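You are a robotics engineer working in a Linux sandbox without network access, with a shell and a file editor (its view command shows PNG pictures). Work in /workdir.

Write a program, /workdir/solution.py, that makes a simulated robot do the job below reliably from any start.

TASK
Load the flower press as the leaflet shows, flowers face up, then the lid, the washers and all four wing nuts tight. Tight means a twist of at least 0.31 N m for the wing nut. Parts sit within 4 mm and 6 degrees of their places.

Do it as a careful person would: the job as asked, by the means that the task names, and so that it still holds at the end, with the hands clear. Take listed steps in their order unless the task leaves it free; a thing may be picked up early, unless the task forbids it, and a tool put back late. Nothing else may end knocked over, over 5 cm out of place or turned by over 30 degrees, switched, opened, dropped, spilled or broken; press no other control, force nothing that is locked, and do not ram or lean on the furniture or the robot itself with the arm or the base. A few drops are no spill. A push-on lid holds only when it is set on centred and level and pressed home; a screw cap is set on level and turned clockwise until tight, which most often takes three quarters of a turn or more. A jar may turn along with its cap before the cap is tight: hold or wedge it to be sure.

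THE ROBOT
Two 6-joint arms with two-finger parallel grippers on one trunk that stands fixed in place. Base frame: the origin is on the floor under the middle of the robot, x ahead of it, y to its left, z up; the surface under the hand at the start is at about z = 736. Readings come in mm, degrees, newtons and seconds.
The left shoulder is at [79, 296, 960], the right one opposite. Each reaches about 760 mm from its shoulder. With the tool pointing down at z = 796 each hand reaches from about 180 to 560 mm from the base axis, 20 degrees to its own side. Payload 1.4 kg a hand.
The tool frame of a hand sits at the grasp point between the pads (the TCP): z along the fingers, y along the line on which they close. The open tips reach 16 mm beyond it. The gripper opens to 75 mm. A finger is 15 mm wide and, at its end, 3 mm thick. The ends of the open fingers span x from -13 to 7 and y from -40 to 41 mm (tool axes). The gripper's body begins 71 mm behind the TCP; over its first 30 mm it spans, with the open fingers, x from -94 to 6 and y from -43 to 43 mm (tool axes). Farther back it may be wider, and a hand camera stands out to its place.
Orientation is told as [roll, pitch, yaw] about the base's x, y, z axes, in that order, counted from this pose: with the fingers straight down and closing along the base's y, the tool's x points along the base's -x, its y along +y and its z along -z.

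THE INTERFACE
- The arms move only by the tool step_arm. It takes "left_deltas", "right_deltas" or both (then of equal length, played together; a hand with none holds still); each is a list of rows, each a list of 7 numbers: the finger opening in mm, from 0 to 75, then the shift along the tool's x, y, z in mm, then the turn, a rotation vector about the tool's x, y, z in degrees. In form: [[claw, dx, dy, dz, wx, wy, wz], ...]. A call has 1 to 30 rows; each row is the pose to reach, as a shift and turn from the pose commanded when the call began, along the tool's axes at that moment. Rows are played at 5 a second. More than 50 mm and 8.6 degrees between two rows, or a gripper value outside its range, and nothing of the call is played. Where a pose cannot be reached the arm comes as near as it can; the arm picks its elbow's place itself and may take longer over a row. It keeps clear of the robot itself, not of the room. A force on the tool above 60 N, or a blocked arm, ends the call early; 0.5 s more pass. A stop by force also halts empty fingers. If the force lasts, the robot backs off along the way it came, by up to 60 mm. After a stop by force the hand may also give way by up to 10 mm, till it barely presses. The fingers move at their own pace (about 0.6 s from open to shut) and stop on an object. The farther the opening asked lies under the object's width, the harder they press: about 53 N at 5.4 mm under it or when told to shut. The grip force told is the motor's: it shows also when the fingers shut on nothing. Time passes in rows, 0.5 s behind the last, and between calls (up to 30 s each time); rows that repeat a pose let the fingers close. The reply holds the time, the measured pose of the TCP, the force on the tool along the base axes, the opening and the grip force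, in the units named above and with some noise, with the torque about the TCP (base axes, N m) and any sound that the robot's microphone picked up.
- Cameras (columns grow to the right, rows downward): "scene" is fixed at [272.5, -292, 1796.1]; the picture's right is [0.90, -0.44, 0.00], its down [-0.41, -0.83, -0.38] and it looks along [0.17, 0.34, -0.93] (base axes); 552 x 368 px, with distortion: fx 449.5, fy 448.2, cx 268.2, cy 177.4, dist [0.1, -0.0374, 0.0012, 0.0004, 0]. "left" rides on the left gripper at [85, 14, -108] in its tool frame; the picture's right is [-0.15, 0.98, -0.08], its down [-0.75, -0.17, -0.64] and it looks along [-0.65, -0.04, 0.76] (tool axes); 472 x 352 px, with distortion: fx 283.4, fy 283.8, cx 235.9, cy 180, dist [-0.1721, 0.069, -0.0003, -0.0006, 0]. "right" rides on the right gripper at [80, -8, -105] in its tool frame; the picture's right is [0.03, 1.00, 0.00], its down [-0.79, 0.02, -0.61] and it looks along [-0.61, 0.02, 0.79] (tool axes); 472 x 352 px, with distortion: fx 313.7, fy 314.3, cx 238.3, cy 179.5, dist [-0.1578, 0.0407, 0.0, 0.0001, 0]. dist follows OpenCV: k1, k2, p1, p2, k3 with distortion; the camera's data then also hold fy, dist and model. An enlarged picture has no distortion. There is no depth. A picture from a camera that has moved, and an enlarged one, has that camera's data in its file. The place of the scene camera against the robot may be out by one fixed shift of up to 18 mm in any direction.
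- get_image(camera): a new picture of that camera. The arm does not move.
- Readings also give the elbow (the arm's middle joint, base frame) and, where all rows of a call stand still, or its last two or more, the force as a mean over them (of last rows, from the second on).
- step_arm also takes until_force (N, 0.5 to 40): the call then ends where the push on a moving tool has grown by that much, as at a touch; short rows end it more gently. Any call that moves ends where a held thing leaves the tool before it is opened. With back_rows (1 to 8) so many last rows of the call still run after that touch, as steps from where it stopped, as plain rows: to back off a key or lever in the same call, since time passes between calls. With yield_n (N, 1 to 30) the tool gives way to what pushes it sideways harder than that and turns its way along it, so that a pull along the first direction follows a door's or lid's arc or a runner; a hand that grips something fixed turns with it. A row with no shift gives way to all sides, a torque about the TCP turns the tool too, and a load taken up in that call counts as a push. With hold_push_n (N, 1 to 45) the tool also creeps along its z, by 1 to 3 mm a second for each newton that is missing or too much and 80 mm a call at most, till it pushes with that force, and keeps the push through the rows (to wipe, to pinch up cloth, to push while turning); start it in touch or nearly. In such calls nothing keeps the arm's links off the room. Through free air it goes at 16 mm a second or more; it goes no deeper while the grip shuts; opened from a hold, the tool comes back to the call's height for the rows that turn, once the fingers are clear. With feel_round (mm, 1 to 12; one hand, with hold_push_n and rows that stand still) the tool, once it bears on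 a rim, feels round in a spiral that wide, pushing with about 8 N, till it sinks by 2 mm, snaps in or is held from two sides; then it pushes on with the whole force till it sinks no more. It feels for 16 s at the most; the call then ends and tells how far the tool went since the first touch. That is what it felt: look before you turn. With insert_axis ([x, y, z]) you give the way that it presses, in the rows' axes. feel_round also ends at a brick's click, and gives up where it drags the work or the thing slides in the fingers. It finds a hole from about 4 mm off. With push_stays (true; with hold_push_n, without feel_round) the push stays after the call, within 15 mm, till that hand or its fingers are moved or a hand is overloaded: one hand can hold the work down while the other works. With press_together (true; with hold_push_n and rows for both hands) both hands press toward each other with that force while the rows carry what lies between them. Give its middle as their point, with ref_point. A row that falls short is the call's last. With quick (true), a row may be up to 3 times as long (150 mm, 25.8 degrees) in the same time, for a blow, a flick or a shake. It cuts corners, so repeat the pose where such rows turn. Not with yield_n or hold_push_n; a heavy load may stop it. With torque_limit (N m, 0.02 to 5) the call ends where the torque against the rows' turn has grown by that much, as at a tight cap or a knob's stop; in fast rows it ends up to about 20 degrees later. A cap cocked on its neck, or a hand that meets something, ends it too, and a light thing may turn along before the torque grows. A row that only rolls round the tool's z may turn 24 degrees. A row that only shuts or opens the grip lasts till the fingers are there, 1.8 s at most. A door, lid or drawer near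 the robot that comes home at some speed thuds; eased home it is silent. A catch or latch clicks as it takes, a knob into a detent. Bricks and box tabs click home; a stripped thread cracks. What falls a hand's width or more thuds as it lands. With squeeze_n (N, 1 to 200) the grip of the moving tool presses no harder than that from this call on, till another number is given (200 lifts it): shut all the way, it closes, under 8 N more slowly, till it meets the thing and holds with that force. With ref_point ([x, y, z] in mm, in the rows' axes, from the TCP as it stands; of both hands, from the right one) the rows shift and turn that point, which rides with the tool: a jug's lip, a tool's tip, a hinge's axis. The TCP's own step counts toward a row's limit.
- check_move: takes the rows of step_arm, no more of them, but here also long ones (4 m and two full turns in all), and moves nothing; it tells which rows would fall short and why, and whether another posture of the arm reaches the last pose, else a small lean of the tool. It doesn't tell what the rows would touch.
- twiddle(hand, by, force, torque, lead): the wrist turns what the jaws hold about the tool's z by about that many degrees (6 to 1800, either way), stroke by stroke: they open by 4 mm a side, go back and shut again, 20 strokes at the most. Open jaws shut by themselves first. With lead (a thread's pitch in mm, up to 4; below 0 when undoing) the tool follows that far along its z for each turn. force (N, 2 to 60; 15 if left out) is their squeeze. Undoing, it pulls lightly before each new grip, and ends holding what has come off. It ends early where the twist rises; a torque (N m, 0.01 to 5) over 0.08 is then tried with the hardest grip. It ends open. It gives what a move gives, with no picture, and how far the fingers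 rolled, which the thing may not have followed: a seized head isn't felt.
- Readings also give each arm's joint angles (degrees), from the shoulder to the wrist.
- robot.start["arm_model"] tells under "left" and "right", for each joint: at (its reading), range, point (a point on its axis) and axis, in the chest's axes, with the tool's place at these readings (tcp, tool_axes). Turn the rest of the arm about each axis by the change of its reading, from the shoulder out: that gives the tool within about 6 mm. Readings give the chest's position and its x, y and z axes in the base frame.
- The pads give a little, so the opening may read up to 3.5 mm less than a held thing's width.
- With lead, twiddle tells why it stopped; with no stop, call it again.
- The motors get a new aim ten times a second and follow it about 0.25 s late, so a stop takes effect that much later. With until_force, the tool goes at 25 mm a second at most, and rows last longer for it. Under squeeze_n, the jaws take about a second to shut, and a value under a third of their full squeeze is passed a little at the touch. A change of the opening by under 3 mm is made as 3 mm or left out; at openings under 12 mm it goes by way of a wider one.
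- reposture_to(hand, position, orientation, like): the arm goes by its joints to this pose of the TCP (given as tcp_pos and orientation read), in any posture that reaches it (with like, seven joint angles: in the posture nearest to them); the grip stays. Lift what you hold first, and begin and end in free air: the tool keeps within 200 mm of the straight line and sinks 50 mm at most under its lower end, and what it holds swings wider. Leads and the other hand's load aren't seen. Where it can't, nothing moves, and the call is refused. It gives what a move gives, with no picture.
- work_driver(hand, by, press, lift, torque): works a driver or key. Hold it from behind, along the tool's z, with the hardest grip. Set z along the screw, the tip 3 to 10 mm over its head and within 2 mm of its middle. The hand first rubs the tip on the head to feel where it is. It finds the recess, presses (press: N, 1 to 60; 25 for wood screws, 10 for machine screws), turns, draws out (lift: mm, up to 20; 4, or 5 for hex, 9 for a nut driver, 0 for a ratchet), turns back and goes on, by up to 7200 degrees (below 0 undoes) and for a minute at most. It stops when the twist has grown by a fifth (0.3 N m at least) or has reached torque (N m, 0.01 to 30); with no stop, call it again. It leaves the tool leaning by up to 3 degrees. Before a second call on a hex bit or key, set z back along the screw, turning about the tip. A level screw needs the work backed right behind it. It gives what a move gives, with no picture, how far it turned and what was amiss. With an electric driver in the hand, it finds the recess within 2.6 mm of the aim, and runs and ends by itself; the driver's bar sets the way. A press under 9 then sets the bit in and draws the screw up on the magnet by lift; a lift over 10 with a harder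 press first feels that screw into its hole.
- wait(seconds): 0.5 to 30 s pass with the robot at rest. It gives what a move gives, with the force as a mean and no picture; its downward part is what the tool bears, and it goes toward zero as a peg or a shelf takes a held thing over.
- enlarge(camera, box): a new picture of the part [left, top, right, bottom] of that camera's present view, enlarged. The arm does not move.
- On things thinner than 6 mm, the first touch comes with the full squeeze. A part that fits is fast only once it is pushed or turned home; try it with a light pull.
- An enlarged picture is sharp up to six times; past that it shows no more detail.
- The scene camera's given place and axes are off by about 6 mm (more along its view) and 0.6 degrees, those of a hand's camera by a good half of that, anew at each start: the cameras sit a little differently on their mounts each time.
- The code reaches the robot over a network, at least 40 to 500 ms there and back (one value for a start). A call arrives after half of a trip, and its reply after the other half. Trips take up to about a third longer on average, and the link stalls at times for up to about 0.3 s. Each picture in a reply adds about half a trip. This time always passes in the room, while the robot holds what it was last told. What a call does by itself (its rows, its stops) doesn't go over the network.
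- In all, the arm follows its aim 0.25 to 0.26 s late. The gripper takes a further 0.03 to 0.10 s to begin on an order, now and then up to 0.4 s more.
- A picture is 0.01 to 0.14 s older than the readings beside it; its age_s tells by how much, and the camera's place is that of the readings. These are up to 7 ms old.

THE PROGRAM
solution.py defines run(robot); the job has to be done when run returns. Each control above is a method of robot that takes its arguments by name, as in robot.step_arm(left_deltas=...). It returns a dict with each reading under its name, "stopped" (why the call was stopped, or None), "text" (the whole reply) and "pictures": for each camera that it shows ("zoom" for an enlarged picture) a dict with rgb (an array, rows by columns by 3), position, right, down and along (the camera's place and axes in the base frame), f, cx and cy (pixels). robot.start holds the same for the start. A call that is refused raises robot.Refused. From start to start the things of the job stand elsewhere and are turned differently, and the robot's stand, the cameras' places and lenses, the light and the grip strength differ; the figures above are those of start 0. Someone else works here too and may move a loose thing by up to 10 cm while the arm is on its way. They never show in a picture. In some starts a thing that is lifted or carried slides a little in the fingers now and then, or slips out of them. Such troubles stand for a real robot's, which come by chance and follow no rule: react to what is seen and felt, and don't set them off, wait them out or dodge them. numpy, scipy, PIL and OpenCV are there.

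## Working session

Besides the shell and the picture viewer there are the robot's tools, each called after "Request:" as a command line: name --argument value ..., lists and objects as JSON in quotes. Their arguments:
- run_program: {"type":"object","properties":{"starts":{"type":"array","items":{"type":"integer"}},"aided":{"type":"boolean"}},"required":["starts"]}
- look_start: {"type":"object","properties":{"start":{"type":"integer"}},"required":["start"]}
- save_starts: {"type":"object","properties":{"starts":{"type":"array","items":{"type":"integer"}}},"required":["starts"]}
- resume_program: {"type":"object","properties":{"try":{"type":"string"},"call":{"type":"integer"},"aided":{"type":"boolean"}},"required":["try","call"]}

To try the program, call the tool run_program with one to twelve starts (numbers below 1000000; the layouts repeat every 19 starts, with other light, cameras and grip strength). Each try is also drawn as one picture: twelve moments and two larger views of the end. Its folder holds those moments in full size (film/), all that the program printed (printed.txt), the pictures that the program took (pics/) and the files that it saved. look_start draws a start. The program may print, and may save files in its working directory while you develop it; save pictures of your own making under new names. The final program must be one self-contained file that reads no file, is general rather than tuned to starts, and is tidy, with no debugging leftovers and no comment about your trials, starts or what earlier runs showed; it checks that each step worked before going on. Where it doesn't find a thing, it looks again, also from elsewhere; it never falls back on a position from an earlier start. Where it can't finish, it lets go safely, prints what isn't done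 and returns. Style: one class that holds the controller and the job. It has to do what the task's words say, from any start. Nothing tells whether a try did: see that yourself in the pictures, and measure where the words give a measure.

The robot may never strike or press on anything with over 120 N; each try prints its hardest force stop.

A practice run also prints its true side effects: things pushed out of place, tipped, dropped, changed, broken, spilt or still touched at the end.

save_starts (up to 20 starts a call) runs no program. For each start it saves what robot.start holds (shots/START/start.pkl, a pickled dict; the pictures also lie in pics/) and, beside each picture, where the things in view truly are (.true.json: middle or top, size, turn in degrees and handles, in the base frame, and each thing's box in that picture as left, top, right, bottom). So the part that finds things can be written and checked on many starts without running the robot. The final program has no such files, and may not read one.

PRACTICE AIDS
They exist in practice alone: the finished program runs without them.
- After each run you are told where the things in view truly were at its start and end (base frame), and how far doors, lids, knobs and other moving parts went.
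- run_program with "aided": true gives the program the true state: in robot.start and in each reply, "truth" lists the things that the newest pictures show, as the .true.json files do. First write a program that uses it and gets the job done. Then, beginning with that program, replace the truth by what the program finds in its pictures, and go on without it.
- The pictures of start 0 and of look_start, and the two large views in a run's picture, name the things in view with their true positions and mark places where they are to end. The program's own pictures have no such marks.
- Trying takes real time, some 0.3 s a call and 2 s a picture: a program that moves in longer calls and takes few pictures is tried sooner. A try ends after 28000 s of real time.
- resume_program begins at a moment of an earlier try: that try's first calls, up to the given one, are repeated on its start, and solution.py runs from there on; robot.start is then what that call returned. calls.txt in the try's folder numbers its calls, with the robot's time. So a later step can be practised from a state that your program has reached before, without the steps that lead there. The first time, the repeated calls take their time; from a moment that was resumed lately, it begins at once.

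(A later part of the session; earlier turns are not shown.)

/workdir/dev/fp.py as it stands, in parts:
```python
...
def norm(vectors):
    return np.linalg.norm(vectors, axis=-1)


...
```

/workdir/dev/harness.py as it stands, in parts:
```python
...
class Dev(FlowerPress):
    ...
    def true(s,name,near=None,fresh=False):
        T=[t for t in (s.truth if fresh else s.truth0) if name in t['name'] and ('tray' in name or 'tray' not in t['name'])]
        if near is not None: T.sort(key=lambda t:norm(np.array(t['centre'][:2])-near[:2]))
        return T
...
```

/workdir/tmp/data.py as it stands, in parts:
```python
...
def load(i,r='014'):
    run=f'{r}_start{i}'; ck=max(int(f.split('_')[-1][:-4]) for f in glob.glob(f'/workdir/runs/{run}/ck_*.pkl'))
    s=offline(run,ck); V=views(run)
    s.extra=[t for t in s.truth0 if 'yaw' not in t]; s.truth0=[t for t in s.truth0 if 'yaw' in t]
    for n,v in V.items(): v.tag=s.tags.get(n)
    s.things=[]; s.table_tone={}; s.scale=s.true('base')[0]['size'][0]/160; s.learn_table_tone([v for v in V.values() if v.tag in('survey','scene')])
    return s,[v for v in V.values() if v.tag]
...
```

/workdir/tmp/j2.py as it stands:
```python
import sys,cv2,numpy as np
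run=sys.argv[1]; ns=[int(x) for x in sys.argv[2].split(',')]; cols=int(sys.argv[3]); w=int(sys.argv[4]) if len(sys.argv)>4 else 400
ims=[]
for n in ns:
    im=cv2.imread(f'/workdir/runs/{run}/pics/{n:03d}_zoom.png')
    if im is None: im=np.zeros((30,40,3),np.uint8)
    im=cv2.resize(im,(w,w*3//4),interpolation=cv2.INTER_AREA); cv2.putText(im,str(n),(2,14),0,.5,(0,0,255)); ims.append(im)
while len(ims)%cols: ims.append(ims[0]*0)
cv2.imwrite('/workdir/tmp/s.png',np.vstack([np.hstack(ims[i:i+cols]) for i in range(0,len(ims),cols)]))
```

```bash
cd /workdir && cat dev/harness.py; cat runs/034_start39/solution.py; ls shots | tr '\n' ' '; grep -n -B2 -A3 -E '^[0-9]+ +(88[45])\.' runs/041_start113/calls.txt | cut -c1-220
```

```text
import sys,pickle,os,time,glob,traceback
from fp import *
np.set_printoptions(precision=2,suppress=True,linewidth=200)
T0=time.time()
class Dev(FlowerPress):
    budget=600; marked=0; between=1100
    def __init__(s,robot,resume=None):
        global T0; T0=time.time()
        if resume:
            s.__dict__.update(pickle.load(open('/workdir/runs/'+resume,'rb'))); s.robot=robot; upgrade(s)
            if 'left_tcp_pos' in robot.start: s.now=robot.start
            for a in s.arms: a.load=np.zeros(6)+a.load*(np.ndim(a.load)>0)
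        else:
            super().__init__(robot); s.n=0; s.truth0=robot.start.get('truth'); s.key='%.0f_%.0f_%.0f'%tuple(s.scene_pose[:3,3])
        s.vfile=open('views.pkl','ab')
    def call(s,control,**kw):
        if time.time()-T0>Dev.budget or (Dev.budget<1e9 and time.time()-max(T0,Dev.marked)>Dev.between) or (Dev.budget<1e9 and os.path.exists('/workdir/STOP')): Dev.budget=1e9; raise KeyError('dev budget')
        s.n+=1
        r=super().call(control,**kw)
        if r.get('truth'): s.truth=r['truth']
        if control not in('enlarge','get_image'):
            odd=[l for l in r['text'].split('\n') if not l.startswith(('stops so far','time_s','left_','right_','chest','left joints','right joints'))]
            if odd: print('  [%d %s]'%(s.n,control),odd)
        return r
    def look(s,*a,**k):
        v=super().look(*a,**k); v.n=s.n; v.truth=getattr(s,'truth',None)
        d=dict(v.__dict__); d.pop('rgb'); pickle.dump(d,s.vfile); s.vfile.flush(); return v
    def mark(s,name):
        s.call('wait',seconds=0.5); Dev.marked=time.time()
        pickle.dump({k:v for k,v in s.__dict__.items() if k not in('robot','vfile')},open(f'ck_{s.n}.pkl','wb')); print('CK',name,s.n,'t=%.0f real=%.0f'%(s.now['time_s'],time.time()-T0))
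    def calibrate(s):
        f=f'/workdir/cache/{s.key}.pkl'
        if os.path.exists(f):
            d=pickle.load(open(f,'rb')); s.table=d['table']; s.table_tone=d['tone']
            for a in s.arms: a.offset,a.foot,a.mount=d[a.name]; s.anchor(a); s.park(a)
        else:
            super().calibrate()
            d=dict(table=s.table,tone=s.table_tone,**{a.name:(a.offset,a.foot,a.mount) for a in s.arms})
            pickle.dump(d,open(s.key+'.cal','wb'))
            try: pickle.dump(d,open(f,'wb'))
            except OSError: pass
    def job(s,first=0,last=6):
        try:
            for f in [s.calibrate,s.get_to_know,s.arrange,s.load_cards,s.close_press,s.fasten][first:last]: f(); s.mark('STEP '+f.__name__)
            s.withdraw(); print('SUCCESS')
        except Exception: traceback.print_exc(file=sys.stdout); s.mark('fail')
    faults=()
    def lower_onto_studs(s,arm,part):
        for f in s.faults:
            if f[0]==part.kind and f[1]==len(s.on_press(part.kind)):
                s.faults=[g for g in s.faults if g is not f]; print('FAULT',f)
                end=s.over_seat(part,s.STUD_TOP*s.scale+10); here=s.hand(arm)
                goal=nudged(here,gap(end,here)*f[2]) if f[2]<1 else end
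                goal=nudged(goal,np.r_[s.press.frame[:3,:3]@[f[3],f[4],0],0,0,f[5]])
                s.travel(arm,goal if f[2]==1 else s.raised(arm,goal))
                s.grip(arm,max(20,s.opening(arm)+10)); s.grip(arm,0,6); part.frame=s.hand(arm)@part.grip
                return False
        return super().lower_onto_studs(arm,part)
    def install(s,kind,place,face=None):
        if ('flip',len(s.on_press('card'))) in s.faults and kind=='card':
            print('FAULT flip'); c=[c for c in s.loose('card') if c.face==face][0]; c.face_down=True; s.lay_face_up(c); print('FLIPPED',c.face_down,s.middle(c)); s.mark('flipped')
        super().install(kind,place,face)
    def see(s):
        s.call('get_image',camera='scene'); T=list(s.truth)
        for c in('left','right'):
            s.call('get_image',camera=c); T+=[t for t in s.truth if not any(t['name']==u['name'] and norm(np.array(t['centre'])-u['centre'])<3 for u in T)]
        s.truth=T
    def tp(s,name,near=None):
        s.see(); t=s.true(name,near,True)[0]; print('   T',t['name'],t['centre'],t['yaw'],t['tilt']); return np.array(t['centre']),t['yaw']
    def tell(s,arm,nut):
        if not s.truth0: return
        s.look(arm); p=apply(s.press.frame,nut.seat[:3,3])
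        print('      T',[(t['centre'],t['yaw']) for t in s.true('lid',None,True)[:1]+s.true('nut',p,True)[:1]],arm.load[5])
    def ft(s,a): return np.r_[s.now.get(a.name+'_mean force',s.now[a.name+'_force']),s.now[a.name+'_ft_torque']]
    def true(s,name,near=None,fresh=False):
        T=[t for t in (s.truth if fresh else s.truth0) if name in t['name'] and ('tray' in name or 'tray' not in t['name'])]
        if near is not None: T.sort(key=lambda t:norm(np.array(t['centre'][:2])-near[:2]))
        return T
def views(run):
    out={}; f=open(f'/workdir/runs/{run}/views.pkl','rb'); pics=sorted(glob.glob(f'/workdir/runs/{run}/pics/*zoom.png'),key=lambda p:int(os.path.basename(p).split('_')[0]))
    while True:
        try: d=pickle.load(f)
        except EOFError:
            for v,p in zip(list(out.values())[::-1],pics[::-1]): v.file=p
            return out
        out[d['n']]=LazyView(run=run,**d)
class LazyView(Record):
    def __getattr__(s,k):
        if k!='rgb': raise AttributeError(k)
        s.rgb=cv2.imread(s.file)[...,::-1].copy(); return s.rgb
def offline(run,ck=None):
    f=f'/workdir/runs/{run}/ck_{ck}.pkl' if ck else min(glob.glob(f'/workdir/runs/{run}/ck_*.pkl'),key=lambda f:int(f.split('_')[-1][:-4]))
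    s=Dev.__new__(Dev); s.__dict__.update(pickle.load(open(f,'rb')))
    for a in s.arms: a.load=np.zeros(6)
    upgrade(s); return s
def upgrade(s):
    for t in s.things+s.fitted: t.__dict__.setdefault('askew',False); t.__dict__.setdefault('stop',None); t.__dict__.setdefault('face_down',False); t.__dict__.setdefault('pinched',False); t.__dict__.setdefault('screens',None)
    s.__dict__.setdefault('papers',{})
    if not hasattr(s,'parts_tray'): s.parts_tray=min(s.loose('tray'),key=lambda t:t.frame[1,3],default=None)
def grid(v,frame,half,pitch,step):
    "picture on the xy plane of frame; rows x, columns y, grid lines every step"
    n=[int(2*h/pitch) for h in half]
    im=np.ascontiguousarray(FlowerPress.rectify(v,frame@pose(None,[-half[0],-half[1],0]),n,pitch)[...,::-1]); o=im.copy()
    for a in np.arange(-(max(half)//step),max(half)//step+1)*step:
        r,c=int(round((a+half[0])/pitch)),int(round((a+half[1])/pitch))
        cv2.line(o,(0,r),(n[1],r),(255,255,0)); cv2.line(o,(c,0),(c,n[0]),(255,255,0))
        for i in(im,o): cv2.putText(i,'%g'%a,(0,r),0,0.35,(0,0,255)); cv2.putText(i,'%g'%a,(c,10),0,0.35,(0,0,255))
    return cv2.addWeighted(im,.7,o,.3,0)
def overlay(s,v,things,z=1):
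    im=cv2.resize(np.ascontiguousarray(v.rgb[...,::-1]),None,fx=z,fy=z)
    for t in things:
        for p in s.project(v,s.outline(t,v)[0]): cv2.circle(im,tuple((((p+.5)*z-.5)*16).astype(int)),8,(0,255,0),-1,cv2.LINE_AA,4)
    return im
def label(im,t):
    cv2.putText(im,t,(2,12),0,.45,(0,0,255)); return im
def from_truth(s,t):
    n=t['name']; kind='base' if 'base' in n else 'lid' if 'lid' in n else 'washer' if 'washer' in n else 'nut' if 'nut' in n else 'card'
    return s.make_thing(kind,pose(spin(t['yaw']),np.array(t['centre'])-UP*t['size'][2]/2),n.split()[0] if kind=='card' else None)
import sys; sys.path.insert(0,'/workdir/dev')
from harness import *
import fcntl
PLANS=[(),(),(),(),
 [('card',2,1,10,12,20),('washer',1,1,-10,-8,0)],
 [('card',0,1,0,3,0),('lid',0,1,3,3,0)],
 [('card',1,1,0,65,0),('nut',0,1,-12,-6,0)],
 [('card',0,0.12,0,0,0),('lid',0,1,-10,45,0)],
 [('card',3,0.55,0,0,0),('nut',1,1,5,0,0)],
 [('card',4,1,25,-8,-12),('lid',0,0.5,0,0,0)],
 [('lid',0,1,40,0,5),('washer',0,1,6,3,0)],
 [('card',5,1,0,25,5),('washer',2,0.4,0,0,0)]]
def run(robot):
    sys.stdout=open('log.txt','w',buffering=1); Dev.budget=10500; Dev.between=1600; d=Dev(robot)
    b=d.true('base')[0]; k={(548,102):0,(533,25):4,(501,84):1,(529,97):5,(521,21):2,(519,40):6,(528,-8):7,(555,89):8,(517,21):9,(528,166):10,(508,92):11,(512,123):3}
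    yaws={0:51,4:73,1:74,5:5,2:22,6:130,7:179,8:10,9:104,10:153,11:8,3:84}
    i=min(k.items(),key=lambda e:norm(np.subtract(e[0],b['centre'][:2]))+abs(wrap(yaws[e[1]]-b['yaw'],180)))[1]
    d.faults=PLANS[i]; print('PLAN',i,d.faults); d.job()
0 1 10 105 107 11 12 13 14 15 16 17 18 19 2 3 4 5 6 7 8 9 596-596 881.6 s step_arm
597-597 881.8 s enlarge
598:598 884.1 s step_arm
599:599 885.0 s reposture_to
600:600 885.9 s reposture_to
601-601 888.3 s step_arm
602-602 889.8 s step_arm
603-603 892.3 s step_arm
```

Request:
save_starts --starts '[115]'

```text
shots/115: start.pkl, pics/000_scene.true.json, pics/000_right.true.json, pics/000_left.true.json
```

Request:
save_starts --starts '[1000,1001,1002,1003,1004,1005,1006,1007,1008,1009,1010,1011,1012,1013,1014,1015,1016,1017,1018,1019]'

```text
shots/1000: start.pkl, pics/000_scene.true.json, pics/000_right.true.json, pics/000_left.true.json
shots/1001: start.pkl, pics/000_scene.true.json, pics/000_right.true.json, pics/000_left.true.json
shots/1002: start.pkl, pics/000_scene.true.json, pics/000_right.true.json, pics/000_left.true.json
shots/1003: start.pkl, pics/000_scene.true.json, pics/000_right.true.json, pics/000_left.true.json
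shots/1004: start.pkl, pics/000_scene.true.json, pics/000_right.true.json, pics/000_left.true.json
shots/1005: start.pkl, pics/000_scene.true.json, pics/000_right.true.json, pics/000_left.true.json
shots/1006: start.pkl, pics/000_scene.true.json, pics/000_right.true.json, pics/000_left.true.json
shots/1007: start.pkl, pics/000_scene.true.json, pics/000_right.true.json, pics/000_left.true.json
shots/1008: start.pkl, pics/000_scene.true.json, pics/000_right.true.json, pics/000_left.true.json
shots/1009: start.pkl, pics/000_scene.true.json, pics/000_right.true.json, pics/000_left.true.json
shots/1010: start.pkl, pics/000_scene.true.json, pics/000_right.true.json, pics/000_left.true.json
shots/1011: start.pkl, pics/000_scene.true.json, pics/000_right.true.json, pics/000_left.true.json
shots/1012: start.pkl, pics/000_scene.true.json, pics/000_right.true.json, pics/000_left.true.json
shots/1013: start.pkl, pics/000_scene.true.json, pics/000_right.true.json, pics/000_left.true.json
shots/1014: start.pkl, pics/000_scene.true.json, pics/000_right.true.json, pics/000_left.true.json
shots/1015: start.pkl, pics/000_scene.true.json, pics/000_right.true.json, pics/000_left.true.json
shots/1016: start.pkl, pics/000_scene.true.json, pics/000_right.true.json, pics/000_left.true.json
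shots/1017: start.pkl, pics/000_scene.true.json, pics/000_right.true.json, pics/000_left.true.json
shots/1018: start.pkl, pics/000_scene.true.json, pics/000_right.true.json, pics/000_left.true.json
shots/1019: start.pkl, pics/000_scene.true.json, pics/000_right.true.json, pics/000_left.true.json
```

```bash
cd /workdir && cat > tmp/t1.py <<'E'
import json,glob,sys,os,numpy as np
def things(n):
    T=[]
    for f in glob.glob(f'/workdir/shots/{n}/pics/*.true.json'):
        j=json.load(open(f)); j=j if isinstance(j,list) else j.get('things',j)
        for t in j:
            if not any(t['name']==u['name'] and np.linalg.norm(np.subtract(t['centre'],u['centre']))<2 for u in T): T.append(t)
    return T
if __name__=='__main__':
    for t in things(115): print({k:v for k,v in t.items() if k!='box'}) if 'washer' in t['name'] or 'lid' in t['name'] else 0
E
python3 tmp/t1.py; grep -n -A12 'def tone' src/30_camera.py
```

```text
{'name': 'flower press lid', 'centre': [537.0, -191.0, 777.0], 'size': [150.0, 90.0, 32.0], 'yaw': -175.0, 'tilt': 2, 'foot_top_z': [759.0, 795.0]}
{'name': 'thick washer', 'centre': [526.0, -264.0, 760.0], 'size': [17.0, 17.0, 3.0], 'yaw': 104.0, 'tilt': 0, 'foot_top_z': [759.0, 762.0]}
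{'name': 'thick washer', 'centre': [540.0, -315.0, 760.0], 'size': [17.0, 17.0, 3.0], 'yaw': 107.0, 'tilt': 0, 'foot_top_z': [759.0, 762.0]}
63:    def tone(self, view):
64-        """Redness and blueness against the bare table, and the logarithm of the brightness."""
65-        if not hasattr(view, "tone"):
66-            red, green, blue = np.log(view.rgb.astype(np.float32) + 10).transpose(2, 0, 1)
67-            view.tone = np.dstack([red - green, blue - green, (red + green + blue) / 3])
68-        return view.tone - self.table_tone.get(view.name, 0)
69-
70-    def peer(self, arm, place, distance, yaw=None, slant=0):
71-        """Puts a hand's camera so far from a place, as steeply above it as the arm allows."""
72-        spot = apply(arm.mount, distance * unit(np.array([0, -0.25, 1])))
73-        hinge = unit(np.cross(place - arm.shoulder, UP))
74-        choices = []
75-        for tilt, turn in product((*range(slant, 75, 6), -slant), range(-180, 180, 15)):
```

Request:
save_starts --starts '[1020,1021,1022,1023,1024,1025,1026,1027,1028,1029,1030,1031,1032,1033,1034,1035,1036,1037,1038,1039]'

```text
shots/1020: start.pkl, pics/000_scene.true.json, pics/000_right.true.json, pics/000_left.true.json
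shots/1021: start.pkl, pics/000_scene.true.json, pics/000_right.true.json, pics/000_left.true.json
shots/1022: start.pkl, pics/000_scene.true.json, pics/000_right.true.json, pics/000_left.true.json
shots/1023: start.pkl, pics/000_scene.true.json, pics/000_right.true.json, pics/000_left.true.json
shots/1024: start.pkl, pics/000_scene.true.json, pics/000_right.true.json, pics/000_left.true.json
shots/1025: start.pkl, pics/000_scene.true.json, pics/000_right.true.json, pics/000_left.true.json
shots/1026: start.pkl, pics/000_scene.true.json, pics/000_right.true.json, pics/000_left.true.json
shots/1027: start.pkl, pics/000_scene.true.json, pics/000_right.true.json, pics/000_left.true.json
shots/1028: start.pkl, pics/000_scene.true.json, pics/000_right.true.json, pics/000_left.true.json
shots/1029: start.pkl, pics/000_scene.true.json, pics/000_right.true.json, pics/000_left.true.json
shots/1030: start.pkl, pics/000_scene.true.json, pics/000_right.true.json, pics/000_left.true.json
shots/1031: start.pkl, pics/000_scene.true.json, pics/000_right.true.json, pics/000_left.true.json
shots/1032: start.pkl, pics/000_scene.true.json, pics/000_right.true.json, pics/000_left.true.json
shots/1033: start.pkl, pics/000_scene.true.json, pics/000_right.true.json, pics/000_left.true.json
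shots/1034: start.pkl, pics/000_scene.true.json, pics/000_right.true.json, pics/000_left.true.json
shots/1035: start.pkl, pics/000_scene.true.json, pics/000_right.true.json, pics/000_left.true.json
shots/1036: start.pkl, pics/000_scene.true.json, pics/000_right.true.json, pics/000_left.true.json
shots/1037: start.pkl, pics/000_scene.true.json, pics/000_right.true.json, pics/000_left.true.json
shots/1038: start.pkl, pics/000_scene.true.json, pics/000_right.true.json, pics/000_left.true.json
shots/1039: start.pkl, pics/000_scene.true.json, pics/000_right.true.json, pics/000_left.true.json
```

Request:
save_starts --starts '[1040,1041,1042,1043,1044,1045,1046,1047,1048,1049,1050,1051,1052,1053,1054,1055,1056,1057,1058,1059]'

```text
shots/1040: start.pkl, pics/000_scene.true.json, pics/000_right.true.json, pics/000_left.true.json
shots/1041: start.pkl, pics/000_scene.true.json, pics/000_right.true.json, pics/000_left.true.json
shots/1042: start.pkl, pics/000_scene.true.json, pics/000_right.true.json, pics/000_left.true.json
shots/1043: start.pkl, pics/000_scene.true.json, pics/000_right.true.json, pics/000_left.true.json
shots/1044: start.pkl, pics/000_scene.true.json, pics/000_right.true.json, pics/000_left.true.json
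shots/1045: start.pkl, pics/000_scene.true.json, pics/000_right.true.json, pics/000_left.true.json
shots/1046: start.pkl, pics/000_scene.true.json, pics/000_right.true.json, pics/000_left.true.json
shots/1047: start.pkl, pics/000_scene.true.json, pics/000_right.true.json, pics/000_left.true.json
shots/1048: start.pkl, pics/000_scene.true.json, pics/000_right.true.json, pics/000_left.true.json
shots/1049: start.pkl, pics/000_scene.true.json, pics/000_right.true.json, pics/000_left.true.json
shots/1050: start.pkl, pics/000_scene.true.json, pics/000_right.true.json, pics/000_left.true.json
shots/1051: start.pkl, pics/000_scene.true.json, pics/000_right.true.json, pics/000_left.true.json
shots/1052: start.pkl, pics/000_scene.true.json, pics/000_right.true.json, pics/000_left.true.json
shots/1053: start.pkl, pics/000_scene.true.json, pics/000_right.true.json, pics/000_left.true.json
shots/1054: start.pkl, pics/000_scene.true.json, pics/000_right.true.json, pics/000_left.true.json
shots/1055: start.pkl, pics/000_scene.true.json, pics/000_right.true.json, pics/000_left.true.json
shots/1056: start.pkl, pics/000_scene.true.json, pics/000_right.true.json, pics/000_left.true.json
shots/1057: start.pkl, pics/000_scene.true.json, pics/000_right.true.json, pics/000_left.true.json
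shots/1058: start.pkl, pics/000_scene.true.json, pics/000_right.true.json, pics/000_left.true.json
shots/1059: start.pkl, pics/000_scene.true.json, pics/000_right.true.json, pics/000_left.true.json
```

Request:
save_starts --starts '[1060,1061,1062,1063,1064,1065,1066,1067,1068,1069,1070,1071,1072,1073,1074,1075,1076,1077,1078,1079]'

```text
shots/1060: start.pkl, pics/000_scene.true.json, pics/000_right.true.json, pics/000_left.true.json
shots/1061: start.pkl, pics/000_scene.true.json, pics/000_right.true.json, pics/000_left.true.json
shots/1062: start.pkl, pics/000_scene.true.json, pics/000_right.true.json, pics/000_left.true.json
shots/1063: start.pkl, pics/000_scene.true.json, pics/000_right.true.json, pics/000_left.true.json
shots/1064: start.pkl, pics/000_scene.true.json, pics/000_right.true.json, pics/000_left.true.json
shots/1065: start.pkl, pics/000_scene.true.json, pics/000_right.true.json, pics/000_left.true.json
shots/1066: start.pkl, pics/000_scene.true.json, pics/000_right.true.json, pics/000_left.true.json
shots/1067: start.pkl, pics/000_scene.true.json, pics/000_right.true.json, pics/000_left.true.json
shots/1068: start.pkl, pics/000_scene.true.json, pics/000_right.true.json, pics/000_left.true.json
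shots/1069: start.pkl, pics/000_scene.true.json, pics/000_right.true.json, pics/000_left.true.json
shots/1070: start.pkl, pics/000_scene.true.json, pics/000_right.true.json, pics/000_left.true.json
shots/1071: start.pkl, pics/000_scene.true.json, pics/000_right.true.json, pics/000_left.true.json
shots/1072: start.pkl, pics/000_scene.true.json, pics/000_right.true.json, pics/000_left.true.json
shots/1073: start.pkl, pics/000_scene.true.json, pics/000_right.true.json, pics/000_left.true.json
shots/1074: start.pkl, pics/000_scene.true.json, pics/000_right.true.json, pics/000_left.true.json
shots/1075: start.pkl, pics/000_scene.true.json, pics/000_right.true.json, pics/000_left.true.json
shots/1076: start.pkl, pics/000_scene.true.json, pics/000_right.true.json, pics/000_left.true.json
shots/1077: start.pkl, pics/000_scene.true.json, pics/000_right.true.json, pics/000_left.true.json
shots/1078: start.pkl, pics/000_scene.true.json, pics/000_right.true.json, pics/000_left.true.json
shots/1079: start.pkl, pics/000_scene.true.json, pics/000_right.true.json, pics/000_left.true.json
```

Request:
save_starts --starts '[1080,1081,1082,1083,1084,1085,1086,1087,1088,1089,1090,1091,1092,1093,1094,1095,1096,1097,1098,1099]'

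```text
shots/1080: start.pkl, pics/000_scene.true.json, pics/000_right.true.json, pics/000_left.true.json
shots/1081: start.pkl, pics/000_scene.true.json, pics/000_right.true.json, pics/000_left.true.json
shots/1082: start.pkl, pics/000_scene.true.json, pics/000_right.true.json, pics/000_left.true.json
shots/1083: start.pkl, pics/000_scene.true.json, pics/000_right.true.json, pics/000_left.true.json
shots/1084: start.pkl, pics/000_scene.true.json, pics/000_right.true.json, pics/000_left.true.json
shots/1085: start.pkl, pics/000_scene.true.json, pics/000_right.true.json, pics/000_left.true.json
shots/1086: start.pkl, pics/000_scene.true.json, pics/000_right.true.json, pics/000_left.true.json
shots/1087: start.pkl, pics/000_scene.true.json, pics/000_right.true.json, pics/000_left.true.json
shots/1088: start.pkl, pics/000_scene.true.json, pics/000_right.true.json, pics/000_left.true.json
shots/1089: start.pkl, pics/000_scene.true.json, pics/000_right.true.json, pics/000_left.true.json
shots/1090: start.pkl, pics/000_scene.true.json, pics/000_right.true.json, pics/000_left.true.json
shots/1091: start.pkl, pics/000_scene.true.json, pics/000_right.true.json, pics/000_left.true.json
shots/1092: start.pkl, pics/000_scene.true.json, pics/000_right.true.json, pics/000_left.true.json
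shots/1093: start.pkl, pics/000_scene.true.json, pics/000_right.true.json, pics/000_left.true.json
shots/1094: start.pkl, pics/000_scene.true.json, pics/000_right.true.json, pics/000_left.true.json
shots/1095: start.pkl, pics/000_scene.true.json, pics/000_right.true.json, pics/000_left.true.json
shots/1096: start.pkl, pics/000_scene.true.json, pics/000_right.true.json, pics/000_left.true.json
shots/1097: start.pkl, pics/000_scene.true.json, pics/000_right.true.json, pics/000_left.true.json
shots/1098: start.pkl, pics/000_scene.true.json, pics/000_right.true.json, pics/000_left.true.json
shots/1099: start.pkl, pics/000_scene.true.json, pics/000_right.true.json, pics/000_left.true.json
```

Request:
save_starts --starts '[1100,1101,1102,1103,1104,1105,1106,1107,1108,1109,1110,1111,1112,1113,1114,1115,1116,1117,1118,1119]'

```text
shots/1100: start.pkl, pics/000_scene.true.json, pics/000_right.true.json, pics/000_left.true.json
shots/1101: start.pkl, pics/000_scene.true.json, pics/000_right.true.json, pics/000_left.true.json
shots/1102: start.pkl, pics/000_scene.true.json, pics/000_right.true.json, pics/000_left.true.json
shots/1103: start.pkl, pics/000_scene.true.json, pics/000_right.true.json, pics/000_left.true.json
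shots/1104: start.pkl, pics/000_scene.true.json, pics/000_right.true.json, pics/000_left.true.json
shots/1105: start.pkl, pics/000_scene.true.json, pics/000_right.true.json, pics/000_left.true.json
shots/1106: start.pkl, pics/000_scene.true.json, pics/000_right.true.json, pics/000_left.true.json
shots/1107: start.pkl, pics/000_scene.true.json, pics/000_right.true.json, pics/000_left.true.json
shots/1108: start.pkl, pics/000_scene.true.json, pics/000_right.true.json, pics/000_left.true.json
shots/1109: start.pkl, pics/000_scene.true.json, pics/000_right.true.json, pics/000_left.true.json
shots/1110: start.pkl, pics/000_scene.true.json, pics/000_right.true.json, pics/000_left.true.json
shots/1111: start.pkl, pics/000_scene.true.json, pics/000_right.true.json, pics/000_left.true.json
shots/1112: start.pkl, pics/000_scene.true.json, pics/000_right.true.json, pics/000_left.true.json
shots/1113: start.pkl, pics/000_scene.true.json, pics/000_right.true.json, pics/000_left.true.json
shots/1114: start.pkl, pics/000_scene.true.json, pics/000_right.true.json, pics/000_left.true.json
shots/1115: start.pkl, pics/000_scene.true.json, pics/000_right.true.json, pics/000_left.true.json
shots/1116: start.pkl, pics/000_scene.true.json, pics/000_right.true.json, pics/000_left.true.json
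shots/1117: start.pkl, pics/000_scene.true.json, pics/000_right.true.json, pics/000_left.true.json
shots/1118: start.pkl, pics/000_scene.true.json, pics/000_right.true.json, pics/000_left.true.json
shots/1119: start.pkl, pics/000_scene.true.json, pics/000_right.true.json, pics/000_left.true.json
```

```bash
cd /workdir && cat > tmp/t2.py <<'E'
import sys; sys.path.insert(0,'tmp')
from t1 import *
from collections import Counter,defaultdict
C=defaultdict(Counter); odd=[]
for n in sorted(int(x) for x in os.listdir('shots')):
    T=things(n); base=[t for t in T if 'base' in t['name']]
    z0=base[0]['foot_top_z'][0] if base else None
    for t in T:
        k='tray' if 'tray' in t['name'] else 'card' if ('card' in t['name'] or 'blotter' in t['name']) else t['name']
        h=None if z0 is None else int(round((t['foot_top_z'][0]-z0)/3)*3)
        C[k][(int(round(t['tilt']/5)*5),h)]+=1
        if k=='thick washer' and (t['tilt']>5 or (h is not None and not 11<h<16)) or k=='card' and t['tilt']>3 or k=='flower press lid' and t['tilt']>5 or k=='wing nut' and not (t['tilt']<4 or 85<t['tilt']<125) or k=='wing nut' and h and h>4 or 'base' in k and t['tilt']>1: odd.append((n,k,t['tilt'],h,t['centre']))
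for k in C: print(k,sorted(C[k].items(),key=lambda e:-e[1]))
for o in odd: print(*o)
E
python3 tmp/t2.py
```

```text
Traceback (most recent call last):
  File "/workdir/tmp/t2.py", line 10, in <module>
    h=None if z0 is None else int(round((t['foot_top_z'][0]-z0)/3)*3)
                                         ~^^^^^^^^^^^^^^
KeyError: 'foot_top_z'
```

```bash
cd /workdir && sed -i "s/    T=things(n); base/    T=[t for t in things(n) if 'foot_top_z' in t and 'tilt' in t]; base/" tmp/t2.py && python3 tmp/t2.py; python3 - <<'E'
import sys; sys.path.insert(0,'tmp')
from t1 import *
from collections import Counter
c=Counter()
for n in os.listdir('shots'):
    for t in things(n):
        if 'foot_top_z' not in t or 'tilt' not in t: c[t['name']]+=1; last=t
print(c,last)
E
```

```text
flower press base [((0, 0), 143)]
card [((0, 15), 847), ((0, 12), 154)]
flower press lid [((0, 15), 70), ((0, 12), 42), ((5, 9), 24), ((0, 9), 7)]
thick washer [((0, 15), 329), ((0, 12), 104), ((10, 12), 6), ((5, 12), 2)]
wing nut [((0, 0), 185), ((0, 3), 130), ((0, 6), 44), ((120, -6), 42), ((95, -3), 40), ((120, -3), 38), ((95, -6), 17), ((120, 0), 7), ((95, 0), 5)]
iron [((0, 141), 16), ((0, 138), 4)]
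tray [((0, 0), 30)]
1 wing nut 0 6 [414.0, -185.0, 757.0]
1 wing nut 0 6 [413.0, -219.0, 757.0]
1 wing nut 0 6 [474.0, -358.0, 757.0]
9 wing nut 0 6 [476.0, -288.0, 756.0]
11 wing nut 0 6 [435.0, -10.0, 758.0]
13 thick washer 8 12 [492.0, -134.0, 754.0]
17 wing nut 0 6 [406.0, -159.0, 761.0]
115 wing nut 0 6 [414.0, -185.0, 757.0]
115 wing nut 0 6 [413.0, -219.0, 757.0]
115 wing nut 0 6 [474.0, -358.0, 757.0]
1001 thick washer 11 12 [492.0, -134.0, 754.0]
1005 wing nut 0 6 [406.0, -159.0, 761.0]
1008 wing nut 0 6 [414.0, -184.0, 757.0]
1008 wing nut 0 6 [413.0, -219.0, 757.0]
1008 wing nut 0 6 [474.0, -358.0, 757.0]
1018 wing nut 0 6 [435.0, -10.0, 758.0]
1020 thick washer 10 12 [492.0, -134.0, 754.0]
1024 wing nut 0 6 [406.0, -159.0, 761.0]
1027 wing nut 0 6 [414.0, -185.0, 757.0]
1027 wing nut 0 6 [413.0, -219.0, 757.0]
1027 wing nut 0 6 [474.0, -358.0, 757.0]
1035 wing nut 0 6 [476.0, -288.0, 756.0]
1037 wing nut 0 6 [435.0, -10.0, 758.0]
1039 thick washer 6 12 [492.0, -134.0, 754.0]
1043 wing nut 0 6 [406.0, -159.0, 761.0]
1046 wing nut 0 6 [414.0, -185.0, 757.0]
1046 wing nut 0 6 [413.0, -219.0, 757.0]
1046 wing nut 0 6 [474.0, -358.0, 757.0]
1054 wing nut 0 6 [476.0, -288.0, 756.0]
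1056 wing nut 0 6 [435.0, -10.0, 758.0]
1058 thick washer 11 12 [492.0, -134.0, 754.0]
1062 wing nut 0 6 [406.0, -159.0, 761.0]
1065 wing nut 0 6 [414.0, -184.0, 757.0]
1065 wing nut 0 6 [413.0, -219.0, 757.0]
1065 wing nut 0 6 [474.0, -358.0, 757.0]
1073 wing nut 0 6 [476.0, -288.0, 756.0]
1075 wing nut 0 6 [435.0, -10.0, 758.0]
1077 thick washer 11 12 [492.0, -134.0, 754.0]
1081 wing nut 0 6 [406.0, -159.0, 761.0]
1084 wing nut 0 6 [414.0, -185.0, 757.0]
1084 wing nut 0 6 [413.0, -219.0, 757.0]
1084 wing nut 0 6 [474.0, -358.0, 757.0]
1092 wing nut 0 6 [476.0, -288.0, 756.0]
1094 wing nut 0 6 [435.0, -10.0, 758.0]
1096 thick washer 10 12 [492.0, -134.0, 754.0]
1100 wing nut 0 6 [406.0, -159.0, 761.0]
1103 wing nut 0 6 [414.0, -184.0, 757.0]
1103 wing nut 0 6 [413.0, -219.0, 757.0]
1103 wing nut 0 6 [474.0, -358.0, 757.0]
1113 wing nut 0 6 [435.0, -10.0, 758.0]
1115 thick washer 7 12 [492.0, -134.0, 754.0]
1119 wing nut 0 6 [406.0, -159.0, 761.0]
Counter({'iron heat dial': 1}) {'name': 'iron heat dial', 'centre': [269.0, 675.0, 962.0], 'handles': [[269.0, 675.0, 963.0]], 'moves': 'turns', 'axis': [0.0, 0.0, -1.0], 'pivot': [269.0, 675.0, 957.0], 'now': 0.0, 'shut_open': [0.0, 270.0], 'box': [121, 10, 128, 18]}
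```

```bash
cd /workdir && ls -d runs/*_start1 runs/*_start39 runs/*_start20 runs/*_start58 2>/dev/null; for r in runs/*_start1 runs/*_start39; do echo $r; cat $r/log.txt $r/printed.txt 2>/dev/null | grep -E '^grasp washer' | head -8; done; python3 - <<'E'
import sys; sys.path.insert(0,'tmp')
from t1 import *
for n in (1,115,1008,1027,1046,1065,1084,1103):
    print(n,[(t['name'][-6:],t['centre'],t['tilt']) for t in things(n) if 'washer' in t['name'] or 'lid' in t['name']])
E
```

```text
runs/002_start1
runs/014_start1
runs/015_start1
runs/028_start1
runs/030_start1
runs/034_start39
runs/036_start39
runs/038_start39
runs/002_start1
runs/014_start1
runs/015_start1
runs/028_start1
grasp washer [ 502.34 -139.46  760.66] ('right', [(0, 0, -4.5), 285, 0, 0, 0], 32, '1.2')
grasp washer [ 516.04 -196.78  760.6 ] ('right', [(0, 0, -4.5), 105, 0, 0, 0], 32, '1.1')
grasp washer [ 536.09 -251.94  760.4 ] ('right', [(0, 0, -4.5), 270, 0, 0, 0], 32, '1.3')
grasp washer [ 551.21 -298.27  760.49] ('right', [(0, 0, -4.5), 270, 0, 0, 0], 32, '1.4')
runs/030_start1
runs/034_start39
grasp washer [ 503.4  -140.7   760.15] ('right', [(0, 0, -4.5), 285, 0, 0, 0], 32, '1.2')
grasp washer [ 515.53 -197.5   760.13] ('right', [(0, 0, -4.5), 105, 0, 0, 0], 32, '1.1')
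grasp washer [342.85 -85.72 799.07] ('right', [(0, 0, -0.4), 255, 0, 0, 0], 32, '6.9')
grasp washer [ 534.81 -249.27  760.14] ('right', [(0, 0, -4.5), 270, 0, 0, 0], 32, '1.3')
grasp washer [ 550.3  -298.64  760.16] ('right', [(0, 0, -4.5), 90, 0, 0, 0], 32, '1.3')
runs/036_start39
runs/038_start39
1 [('ss lid', [537.0, -191.0, 777.0], 2)]
115 [('ss lid', [537.0, -191.0, 777.0], 2), ('washer', [526.0, -264.0, 760.0], 0), ('washer', [540.0, -315.0, 760.0], 0)]
1008 [('ss lid', [537.0, -191.0, 777.0], 2), ('washer', [497.0, -154.0, 760.0], 2), ('washer', [527.0, -264.0, 760.0], 0), ('washer', [540.0, -315.0, 760.0], 0)]
1027 [('ss lid', [537.0, -191.0, 777.0], 2), ('washer', [526.0, -264.0, 760.0], 0), ('washer', [540.0, -315.0, 760.0], 0)]
1046 [('ss lid', [537.0, -191.0, 777.0], 2), ('washer', [497.0, -155.0, 760.0], 2), ('washer', [526.0, -264.0, 760.0], 0), ('washer', [540.0, -315.0, 760.0], 0)]
1065 [('ss lid', [537.0, -191.0, 777.0], 2), ('washer', [497.0, -154.0, 760.0], 2), ('washer', [527.0, -264.0, 760.0], 0), ('washer', [540.0, -315.0, 760.0], 0)]
1084 [('ss lid', [537.0, -191.0, 777.0], 2), ('washer', [497.0, -155.0, 760.0], 2), ('washer', [526.0, -264.0, 760.0], 0), ('washer', [540.0, -315.0, 760.0], 0)]
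1103 [('ss lid', [537.0, -191.0, 777.0], 2), ('washer', [527.0, -264.0, 760.0], 0), ('washer', [540.0, -315.0, 760.0], 0)]
```

```bash
cd /workdir && cmp solution.py solution_040.py && diff -r src src_040 && echo same; sed -n '/^675 /,/^690 /p' runs/041_start115/calls.txt; python3 tmp/j2.py 041_start115 731,733,736,739,741,744 3 520
```

```text
same
675 1263.3 s enlarge
676 1267.5 s step_arm
677 1268.0 s enlarge
678 1270.2 s step_arm
679 1271.8 s step_arm
680 1272.4 s enlarge
681 1274.8 s step_arm
682 1276.0 s step_arm
683 1276.5 s enlarge
684 1279.7 s step_arm
685 1280.3 s enlarge
686 1285.7 s step_arm
687 1286.9 s reposture_to
688 1287.4 s enlarge
689 1288.2 s enlarge
690 1288.9 s enlarge
```

View /workdir/tmp/s.png

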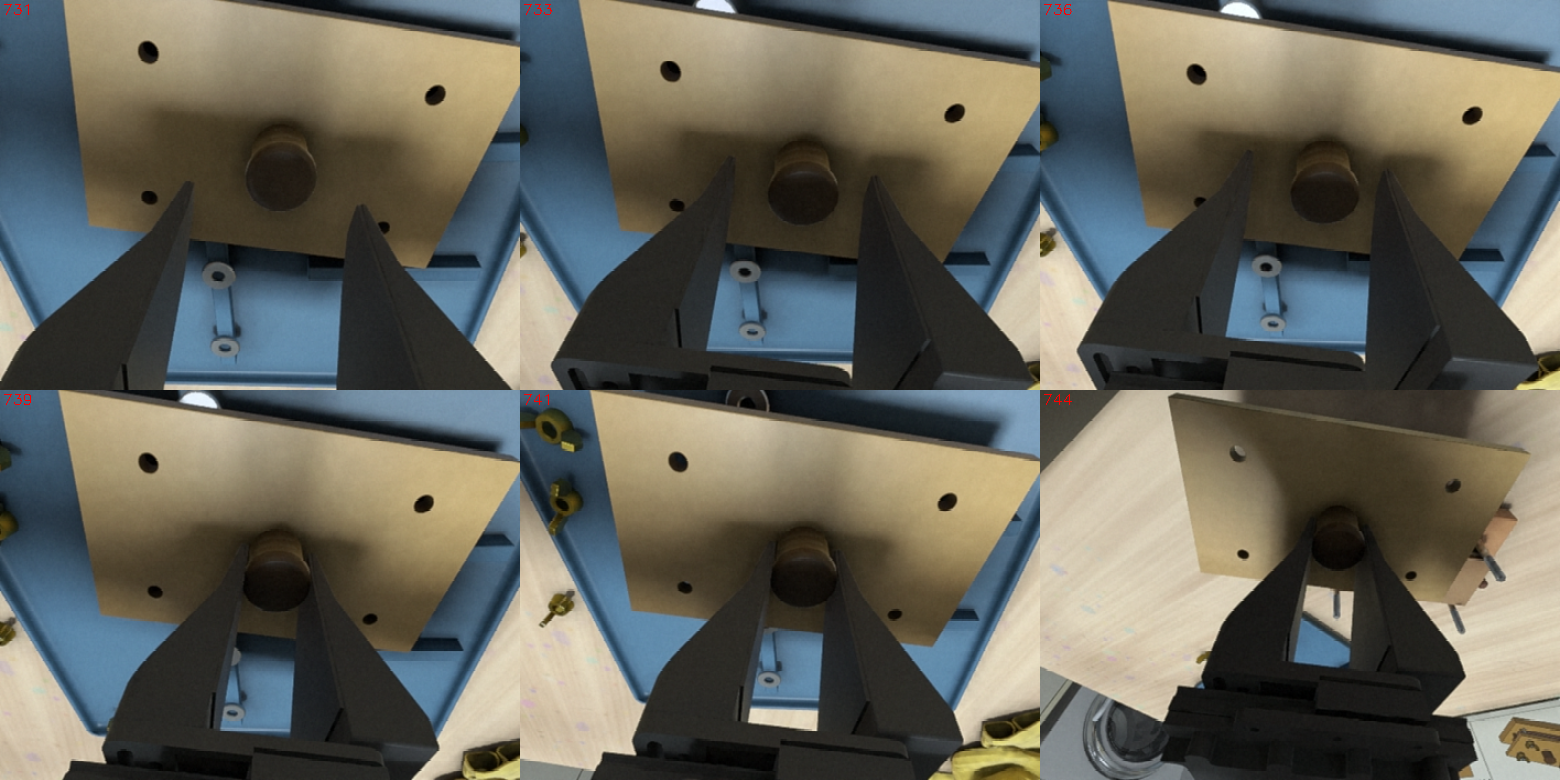

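```bash
cd /workdir && cat src/20_motion.py; sed -n 1,110p src/30_camera.py
```

```text
    # ------------------------------------------------------------------ motion

    def call(self, control, **arguments):
        """Uses one of the robot's controls and takes in its readings."""
        reply = getattr(self.robot, control)(**arguments)
        if "left_tcp_pos" in reply:
            self.now = reply
            for arm in self.arms:
                self.follow(arm, self.read_joints(arm))
        return reply

    def follow(self, arm, q):
        """Tracks on which side of its gear play each link lies."""
        arm.play = np.clip(arm.play - (q - arm.q), -self.PLAY, self.PLAY)
        arm.q = q

    @staticmethod
    def row(arm, claw, tool):
        return [claw, *gap(inverse(arm.aim) @ tool, np.eye(4)).tolist()]

    def send(self, arm, aims, claws=None, **options):
        """Plays joint aims as rows of step_arm; tells whether all were played."""
        claws = np.clip(np.atleast_1d(arm.claw if claws is None else claws), 0, 75)
        rows = [(arm.claw, arm.aim)]
        for claw, q in zip(np.pad(claws, (0, len(aims)), "edge"), aims):
            last = rows[-1][1]
            step = gap(self.chain(arm, np.clip(q, *(arm.range + [0.3, -0.3]).T))[0], last)
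            count = int(max(norm(step[:3]) / 140, norm(step[3:]) / 24)) + 1
            rows += [(float(claw), nudged(last, step * k / count)) for k in range(1, count + 1)]
            if norm(step[:3]) > 49 or norm(step[3:]) > 8.4:
                options["quick"] = True
        for first in range(1, len(rows), 30):
            batch = rows[first:first + 30]
            deltas = [self.row(arm, claw, tool) for claw, tool in batch]
            arm.claw, arm.aim = batch[-1]
            if not self.play(**{arm.name + "_deltas": deltas}, **options):
                return False
        return True

    def play(self, **arguments):
        """Calls step_arm and tells whether it went through; if not, the arms are aimed at where they are."""
        reply = self.call("step_arm", **arguments)
        astray = [arm for arm in self.arms
                  if reply["stopped"] or (" short" in reply["text"] and arm.name + "_deltas" in arguments)]
        for arm in astray:
            arm.aim = self.read_pose(arm)
        for arm in astray:
            self.anchor(arm)
        return not astray

    def track(self, arm, path, claw=None, dwell=2, **options):
        """Follows a path of motor angles, with each aim leading by that joint's friction."""
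        path = np.vstack([arm.q, path])
        pace = np.diff(path, axis=0)
        way = np.clip(pace / 0.08, -1, 1)
        way = np.vstack([way[:1] * 0.9, np.clip(way[:-1] + way[1:], -1, 1), way[-1:]])
        bands = [self.friction(arm, q) for q in path]
        aims = [q + middle + width * sense for q, (width, middle), sense in zip(path, bands, way)]
        aims += aims[-1:] * dwell + [path[-1] + bands[-1][1]]
        play = arm.play
        if not self.send(arm, aims, claw, **options):
            return False
        gone = np.cumsum(np.abs(pace) + 1e-6, axis=0)
        driven = path[1:] + (arm.q - path[-1]) * gone / gone[-1]
        arm.q, arm.play = path[0], play
        for q in driven:
            self.follow(arm, q)
        return True

    def line(self, arm, start, goal, step):
        """Link angles along a straight move, by at most so many mm a row."""
        change = gap(goal, start)
        count = int(max(norm(change[:3]) / step, norm(change[3:]) / min(step / 2.5, 20)) + 0.999)
        return [self.solve(arm, nudged(start, change * k / count))[0] for k in range(1, count + 1)]

    @staticmethod
    def arc(start, goal, pace=1.0):
        """Motor angles along a move that is straight in the joints and eases in and out."""
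        count = int(np.ceil(max(*np.abs(goal - start) / [5, 5, 6, 8, 8, 13] / pace, 1)))
        share = np.arange(1, count + 1) / count
        return list(start + np.outer(share - 0.07 * np.sin(2 * np.pi * share), goal - start))

    def drive(self, arm, path, claw=None, **options):
        """Takes the links along a path, with the motors ahead by their gears' play."""
        lead, motors = -arm.play, []
        for before, q in zip([arm.q + arm.play] + path, path):
            lead = np.clip(lead + 4 * (q - before), -self.PLAY, self.PLAY)
            motors.append(q + lead)
        return self.track(arm, motors or [arm.q], claw, **options)

    def move(self, arm, *goals, claw=None, step=20.0, **options):
        """Straight moves through the goals."""
        legs = zip([self.hand(arm), *goals], goals)
        return self.drive(arm, [q for leg in legs for q in self.line(arm, *leg, step)], claw, **options)

    def swing(self, arm, goal, claw=None):
        return self.drive(arm, self.arc(arm.q, self.solve(arm, goal)[0]), claw)

    def raised(self, arm, tool):
        """The pose lifted clear of all things and kept within reach; what is held is carried low."""
        points = apply(tool, self.hand_points(self.opening(arm), arm.held))
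        floor = np.full(len(points), self.table + (35 if arm.held else 100))
        for other in self.others(arm.held):
            top = apply(other.frame, self.corners(other))[:, 2].max()
            floor = np.maximum(floor, top + 14 - np.maximum(self.outside(other, points) - 40, 0))
        tool = shifted(tool, UP * max(0.0, (floor - points[:, 2]).max()))
        while self.solve(arm, tool)[0][2] < 12:
            tool = shifted(tool, 5 * unit((arm.shoulder - tool[:3, 3]) * [1, 1, 0]))
        return tool

    def travel(self, arm, goal, claw=None):
        """Brings a hand to a pose once the other has made room."""
        if not self.other(arm).parked:
            self.park(self.other(arm))
        return self.cross(arm, goal, claw)

    def cross(self, arm, goal, claw=None):
        """Goes up, across everything on the table and down to a pose."""
        arm.parked = False
        start, end = self.raised(arm, self.hand(arm)), self.raised(arm, goal)
        path = self.line(arm, self.hand(arm), start, 15)
        claws = None if claw is None else [arm.claw] * len(path) + [claw]
        for q in self.arc(self.solve(arm, start)[0], self.solve(arm, end)[0], 0.6 if arm.held else 1.0):
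            tool = arm.foot @ self.chain(arm, q + self.sag(arm, q) + arm.offset)[0]
            path.append(self.solve(arm, self.raised(arm, tool))[0])
        return self.drive(arm, path + self.line(arm, end, goal, 15), claws)

    def park(self, arm):
        place = [230, arm.side * 330, self.table] if arm.held else [250, arm.side * 430, 960]
        goal = self.aimed(place)
        if arm.held:
            goal = self.raised(arm, pose(spin(-bearing(-self.hand(arm)[:, 0])) @ self.hand(arm)[:3, :3], place))
        arm.parked = self.cross(arm, goal)

    def other(self, arm):
        return self.right if arm is self.left else self.left

    def anchor(self, arm):
        """Commands the pose in which the hand is, so that its aim is known exactly."""
        here = self.read_pose(arm)
        with suppress(self.robot.Refused):
            self.call("reposture_to", hand=arm.name, like=self.now[arm.name + "_joint angles"],
                      position=self.now[arm.name + "_tcp_pos"], orientation=self.now[arm.name + "_orientation"])
            arm.aim = here

    def settle(self, arm, goal, point=(0, 0, 0), within=(0.4, 0.4, 0.6), angle=(1.0, 1.0, 0.6), tries=10):
        """Inches a point of the tool to its goal by short kicks that just overcome stiction."""
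        offset = pose(None, point)
        scale = np.r_[np.broadcast_to(within, 3), np.broadcast_to(angle, 3)]
        for attempt in range(tries + 1):
            error = gap(goal @ offset, self.hand(arm) @ offset) / scale
            if np.abs(error).max() < 1 or attempt == tries:
                return np.abs(error).max() < 1
            tool, axes, points = self.chain(arm, arm.q)
            slope = self.jacobian(axes, points, apply(tool, point)) / scale[:, None]
            wanted = self.fewest_joints(slope, error)
            sense = np.sign(wanted)
            wanted = wanted + np.abs(sense) * arm.play + sense * self.PLAY
            if np.abs(wanted).max() > 1.2:
                self.track(arm, [arm.q + wanted])
                continue
            width, middle = self.friction(arm, arm.q)
            which = (np.arange(6), (sense > 0).astype(int))
            before, rest = arm.q, arm.q + middle + wanted / 2
            kick = sense * (width * arm.kick[which] + 1.5 * np.abs(wanted))
            self.send(arm, [before + middle, before + middle + kick, rest])
            went = (arm.q - before) * sense
            short = np.abs(wanted) - went
            change = np.where(went < 0.05, np.maximum(short, 0.15), short) * np.abs(sense)
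            arm.kick[which] = np.clip(arm.kick[which] + 0.9 * change / width, 1.0, 3.6)

    @staticmethod
    def fewest_joints(slope, error):
        """A joint step that removes most of an error while it stirs few and light joints."""
        cost = 0.03 + (0.07 * norm(slope.T)) ** 2
        best = (np.inf, None)
        for used in list(product((0, 1), repeat=6))[1:]:
            part = slope * used
            step = np.linalg.solve(part.T @ part + 0.2 * np.eye(6), part.T @ error)
            best = min(best, (norm(part @ step - error) ** 2 + cost @ used, step), key=lambda pair: pair[0])
        return best[1]

    def grip(self, arm, claw, rows=4, **options):
        """Moves the fingers alone."""
        width, middle = self.friction(arm, arm.q)
        rest = np.clip(self.joints_for(arm, arm.aim)[0], *(arm.q + middle + np.outer((-0.5, 0.5), width)))
        self.send(arm, [rest] * rows, claw, **options)
        return self.opening(arm)

    # ------------------------------------------------------------------ pictures

    @staticmethod
    def camera_pose(picture):
        axes = np.array([picture["right"], picture["down"], picture["along"]]).T
        return pose(rot(rotvec(axes)), picture["position"])

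    def look(self, arm=None, points=None):
        """An undistorted picture from a hand or the scene camera, enlarged to frame the points."""
        name = arm.name if arm else "scene"
        lens = self.lenses[name]
        tool = self.hand(arm) if arm else None
        frame = tool @ arm.mount if arm else self.scene_pose
        size = np.array(lens["rgb"].shape[1::-1])
        low, high = np.zeros(2), size
        if points is not None:
            seen = apply(inverse(frame), points)
            flat = np.clip(seen[:, :2] / np.maximum(seen[:, 2:], 10), -1.1, 1.1)
            square = (flat ** 2).sum(1, keepdims=True)
            pixels = flat * (1 + lens["dist"][0] * square + lens["dist"][1] * square ** 2) * lens["f"]
            pixels = np.clip(pixels + [lens["cx"], lens["cy"]], 0, size)
            span = size * np.clip((np.ptp(pixels, axis=0) / size).max(), 1 / 6, 1)
            low = np.clip((pixels.min(0) + pixels.max(0) - span) / 2, 0, size - span)
            high = low + span
        box = [int(round(edge)) for edge in (*low, *high)]
        picture = self.call("enlarge", camera=name, box=box)["pictures"]["zoom"]
        return Record(rgb=np.asarray(picture["rgb"]), f=picture["f"], frame=frame, tool=tool, name=name,
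                      centre=np.array([picture["cx"], picture["cy"]]),
                      angles=self.link_angles(arm) if arm else None, opening=self.opening(arm) if arm else None)

    @staticmethod
    def around(place, radius):
        """Points that span a ball."""
        return np.asarray(place, float) + radius * np.vstack([np.eye(3), -np.eye(3)])

    @staticmethod
    def project(view, points):
        seen = (np.asarray(points, float) - view.frame[:3, 3]) @ view.frame[:3, :3]
        return seen[..., :2] / np.maximum(seen[..., 2:], 1.0) * view.f + view.centre

    @staticmethod
    def rays(view, pixels):
        flat = (np.asarray(pixels, float) - view.centre) / view.f
        return flat @ view.frame[:3, :2].T + view.frame[:3, 2]

    def lift(self, view, pixels, height):
        """The points at a height that these pixels show."""
        rays = self.rays(view, pixels)
        return view.frame[:3, 3] + rays * (height - view.frame[2, 3]) / rays[..., 2:]

    @staticmethod
    def rectify(view, plane, shape, pitch, image=None):
        """The picture as it lies on a plane: rows along the plane's x, columns along its y."""
        seen = inverse(view.frame) @ plane
        lens = np.array([[view.f, 0, view.centre[0]], [0, view.f, view.centre[1]], [0, 0, 1]])
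        warp = lens @ np.c_[seen[:3, 1] * pitch, seen[:3, 0] * pitch, seen[:3, 3]]
        flat = cv2.warpPerspective(view.rgb if image is None else image, warp, tuple(shape[::-1]),
                                   flags=cv2.INTER_LINEAR | cv2.WARP_INVERSE_MAP)
        rows, columns = np.ogrid[:shape[0], :shape[1]]
        flat[warp[2, 0] * columns + warp[2, 1] * rows + warp[2, 2] <= 0] = 0
        return flat

    def tone(self, view):
        """Redness and blueness against the bare table, and the logarithm of the brightness."""
        if not hasattr(view, "tone"):
            red, green, blue = np.log(view.rgb.astype(np.float32) + 10).transpose(2, 0, 1)
            view.tone = np.dstack([red - green, blue - green, (red + green + blue) / 3])
        return view.tone - self.table_tone.get(view.name, 0)

    def peer(self, arm, place, distance, yaw=None, slant=0):
        """Puts a hand's camera so far from a place, as steeply above it as the arm allows."""
        spot = apply(arm.mount, distance * unit(np.array([0, -0.25, 1])))
        hinge = unit(np.cross(place - arm.shoulder, UP))
        choices = []
        for tilt, turn in product((*range(slant, 75, 6), -slant), range(-180, 180, 15)):
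            tool = pose(rot(hinge * tilt), place) @ self.aimed([0, 0, 0], turn, -24, point=spot)
            q, room = self.solve(arm, tool)
            points = apply(tool, self.hand_points(75))
            if room > 4 and points[:, 2].min() > self.table + 100 and np.abs(points[:, 1]).max() < 600:
                wrong_way = 0 if yaw is None else abs(wrap(turn - yaw, 180))
                cost = abs(tilt) + wrong_way + 25 * (tilt < 0) + 50 * ((tool @ arm.mount)[0, 3] < self.TRUNK_FRONT)
                choices.append((cost + 0.04 * np.abs(q - arm.q).sum() - 0.3 * min(room, 20), tool))
        return bool(choices) and self.travel(arm, min(choices, key=lambda choice: choice[0])[1], claw=75)
```

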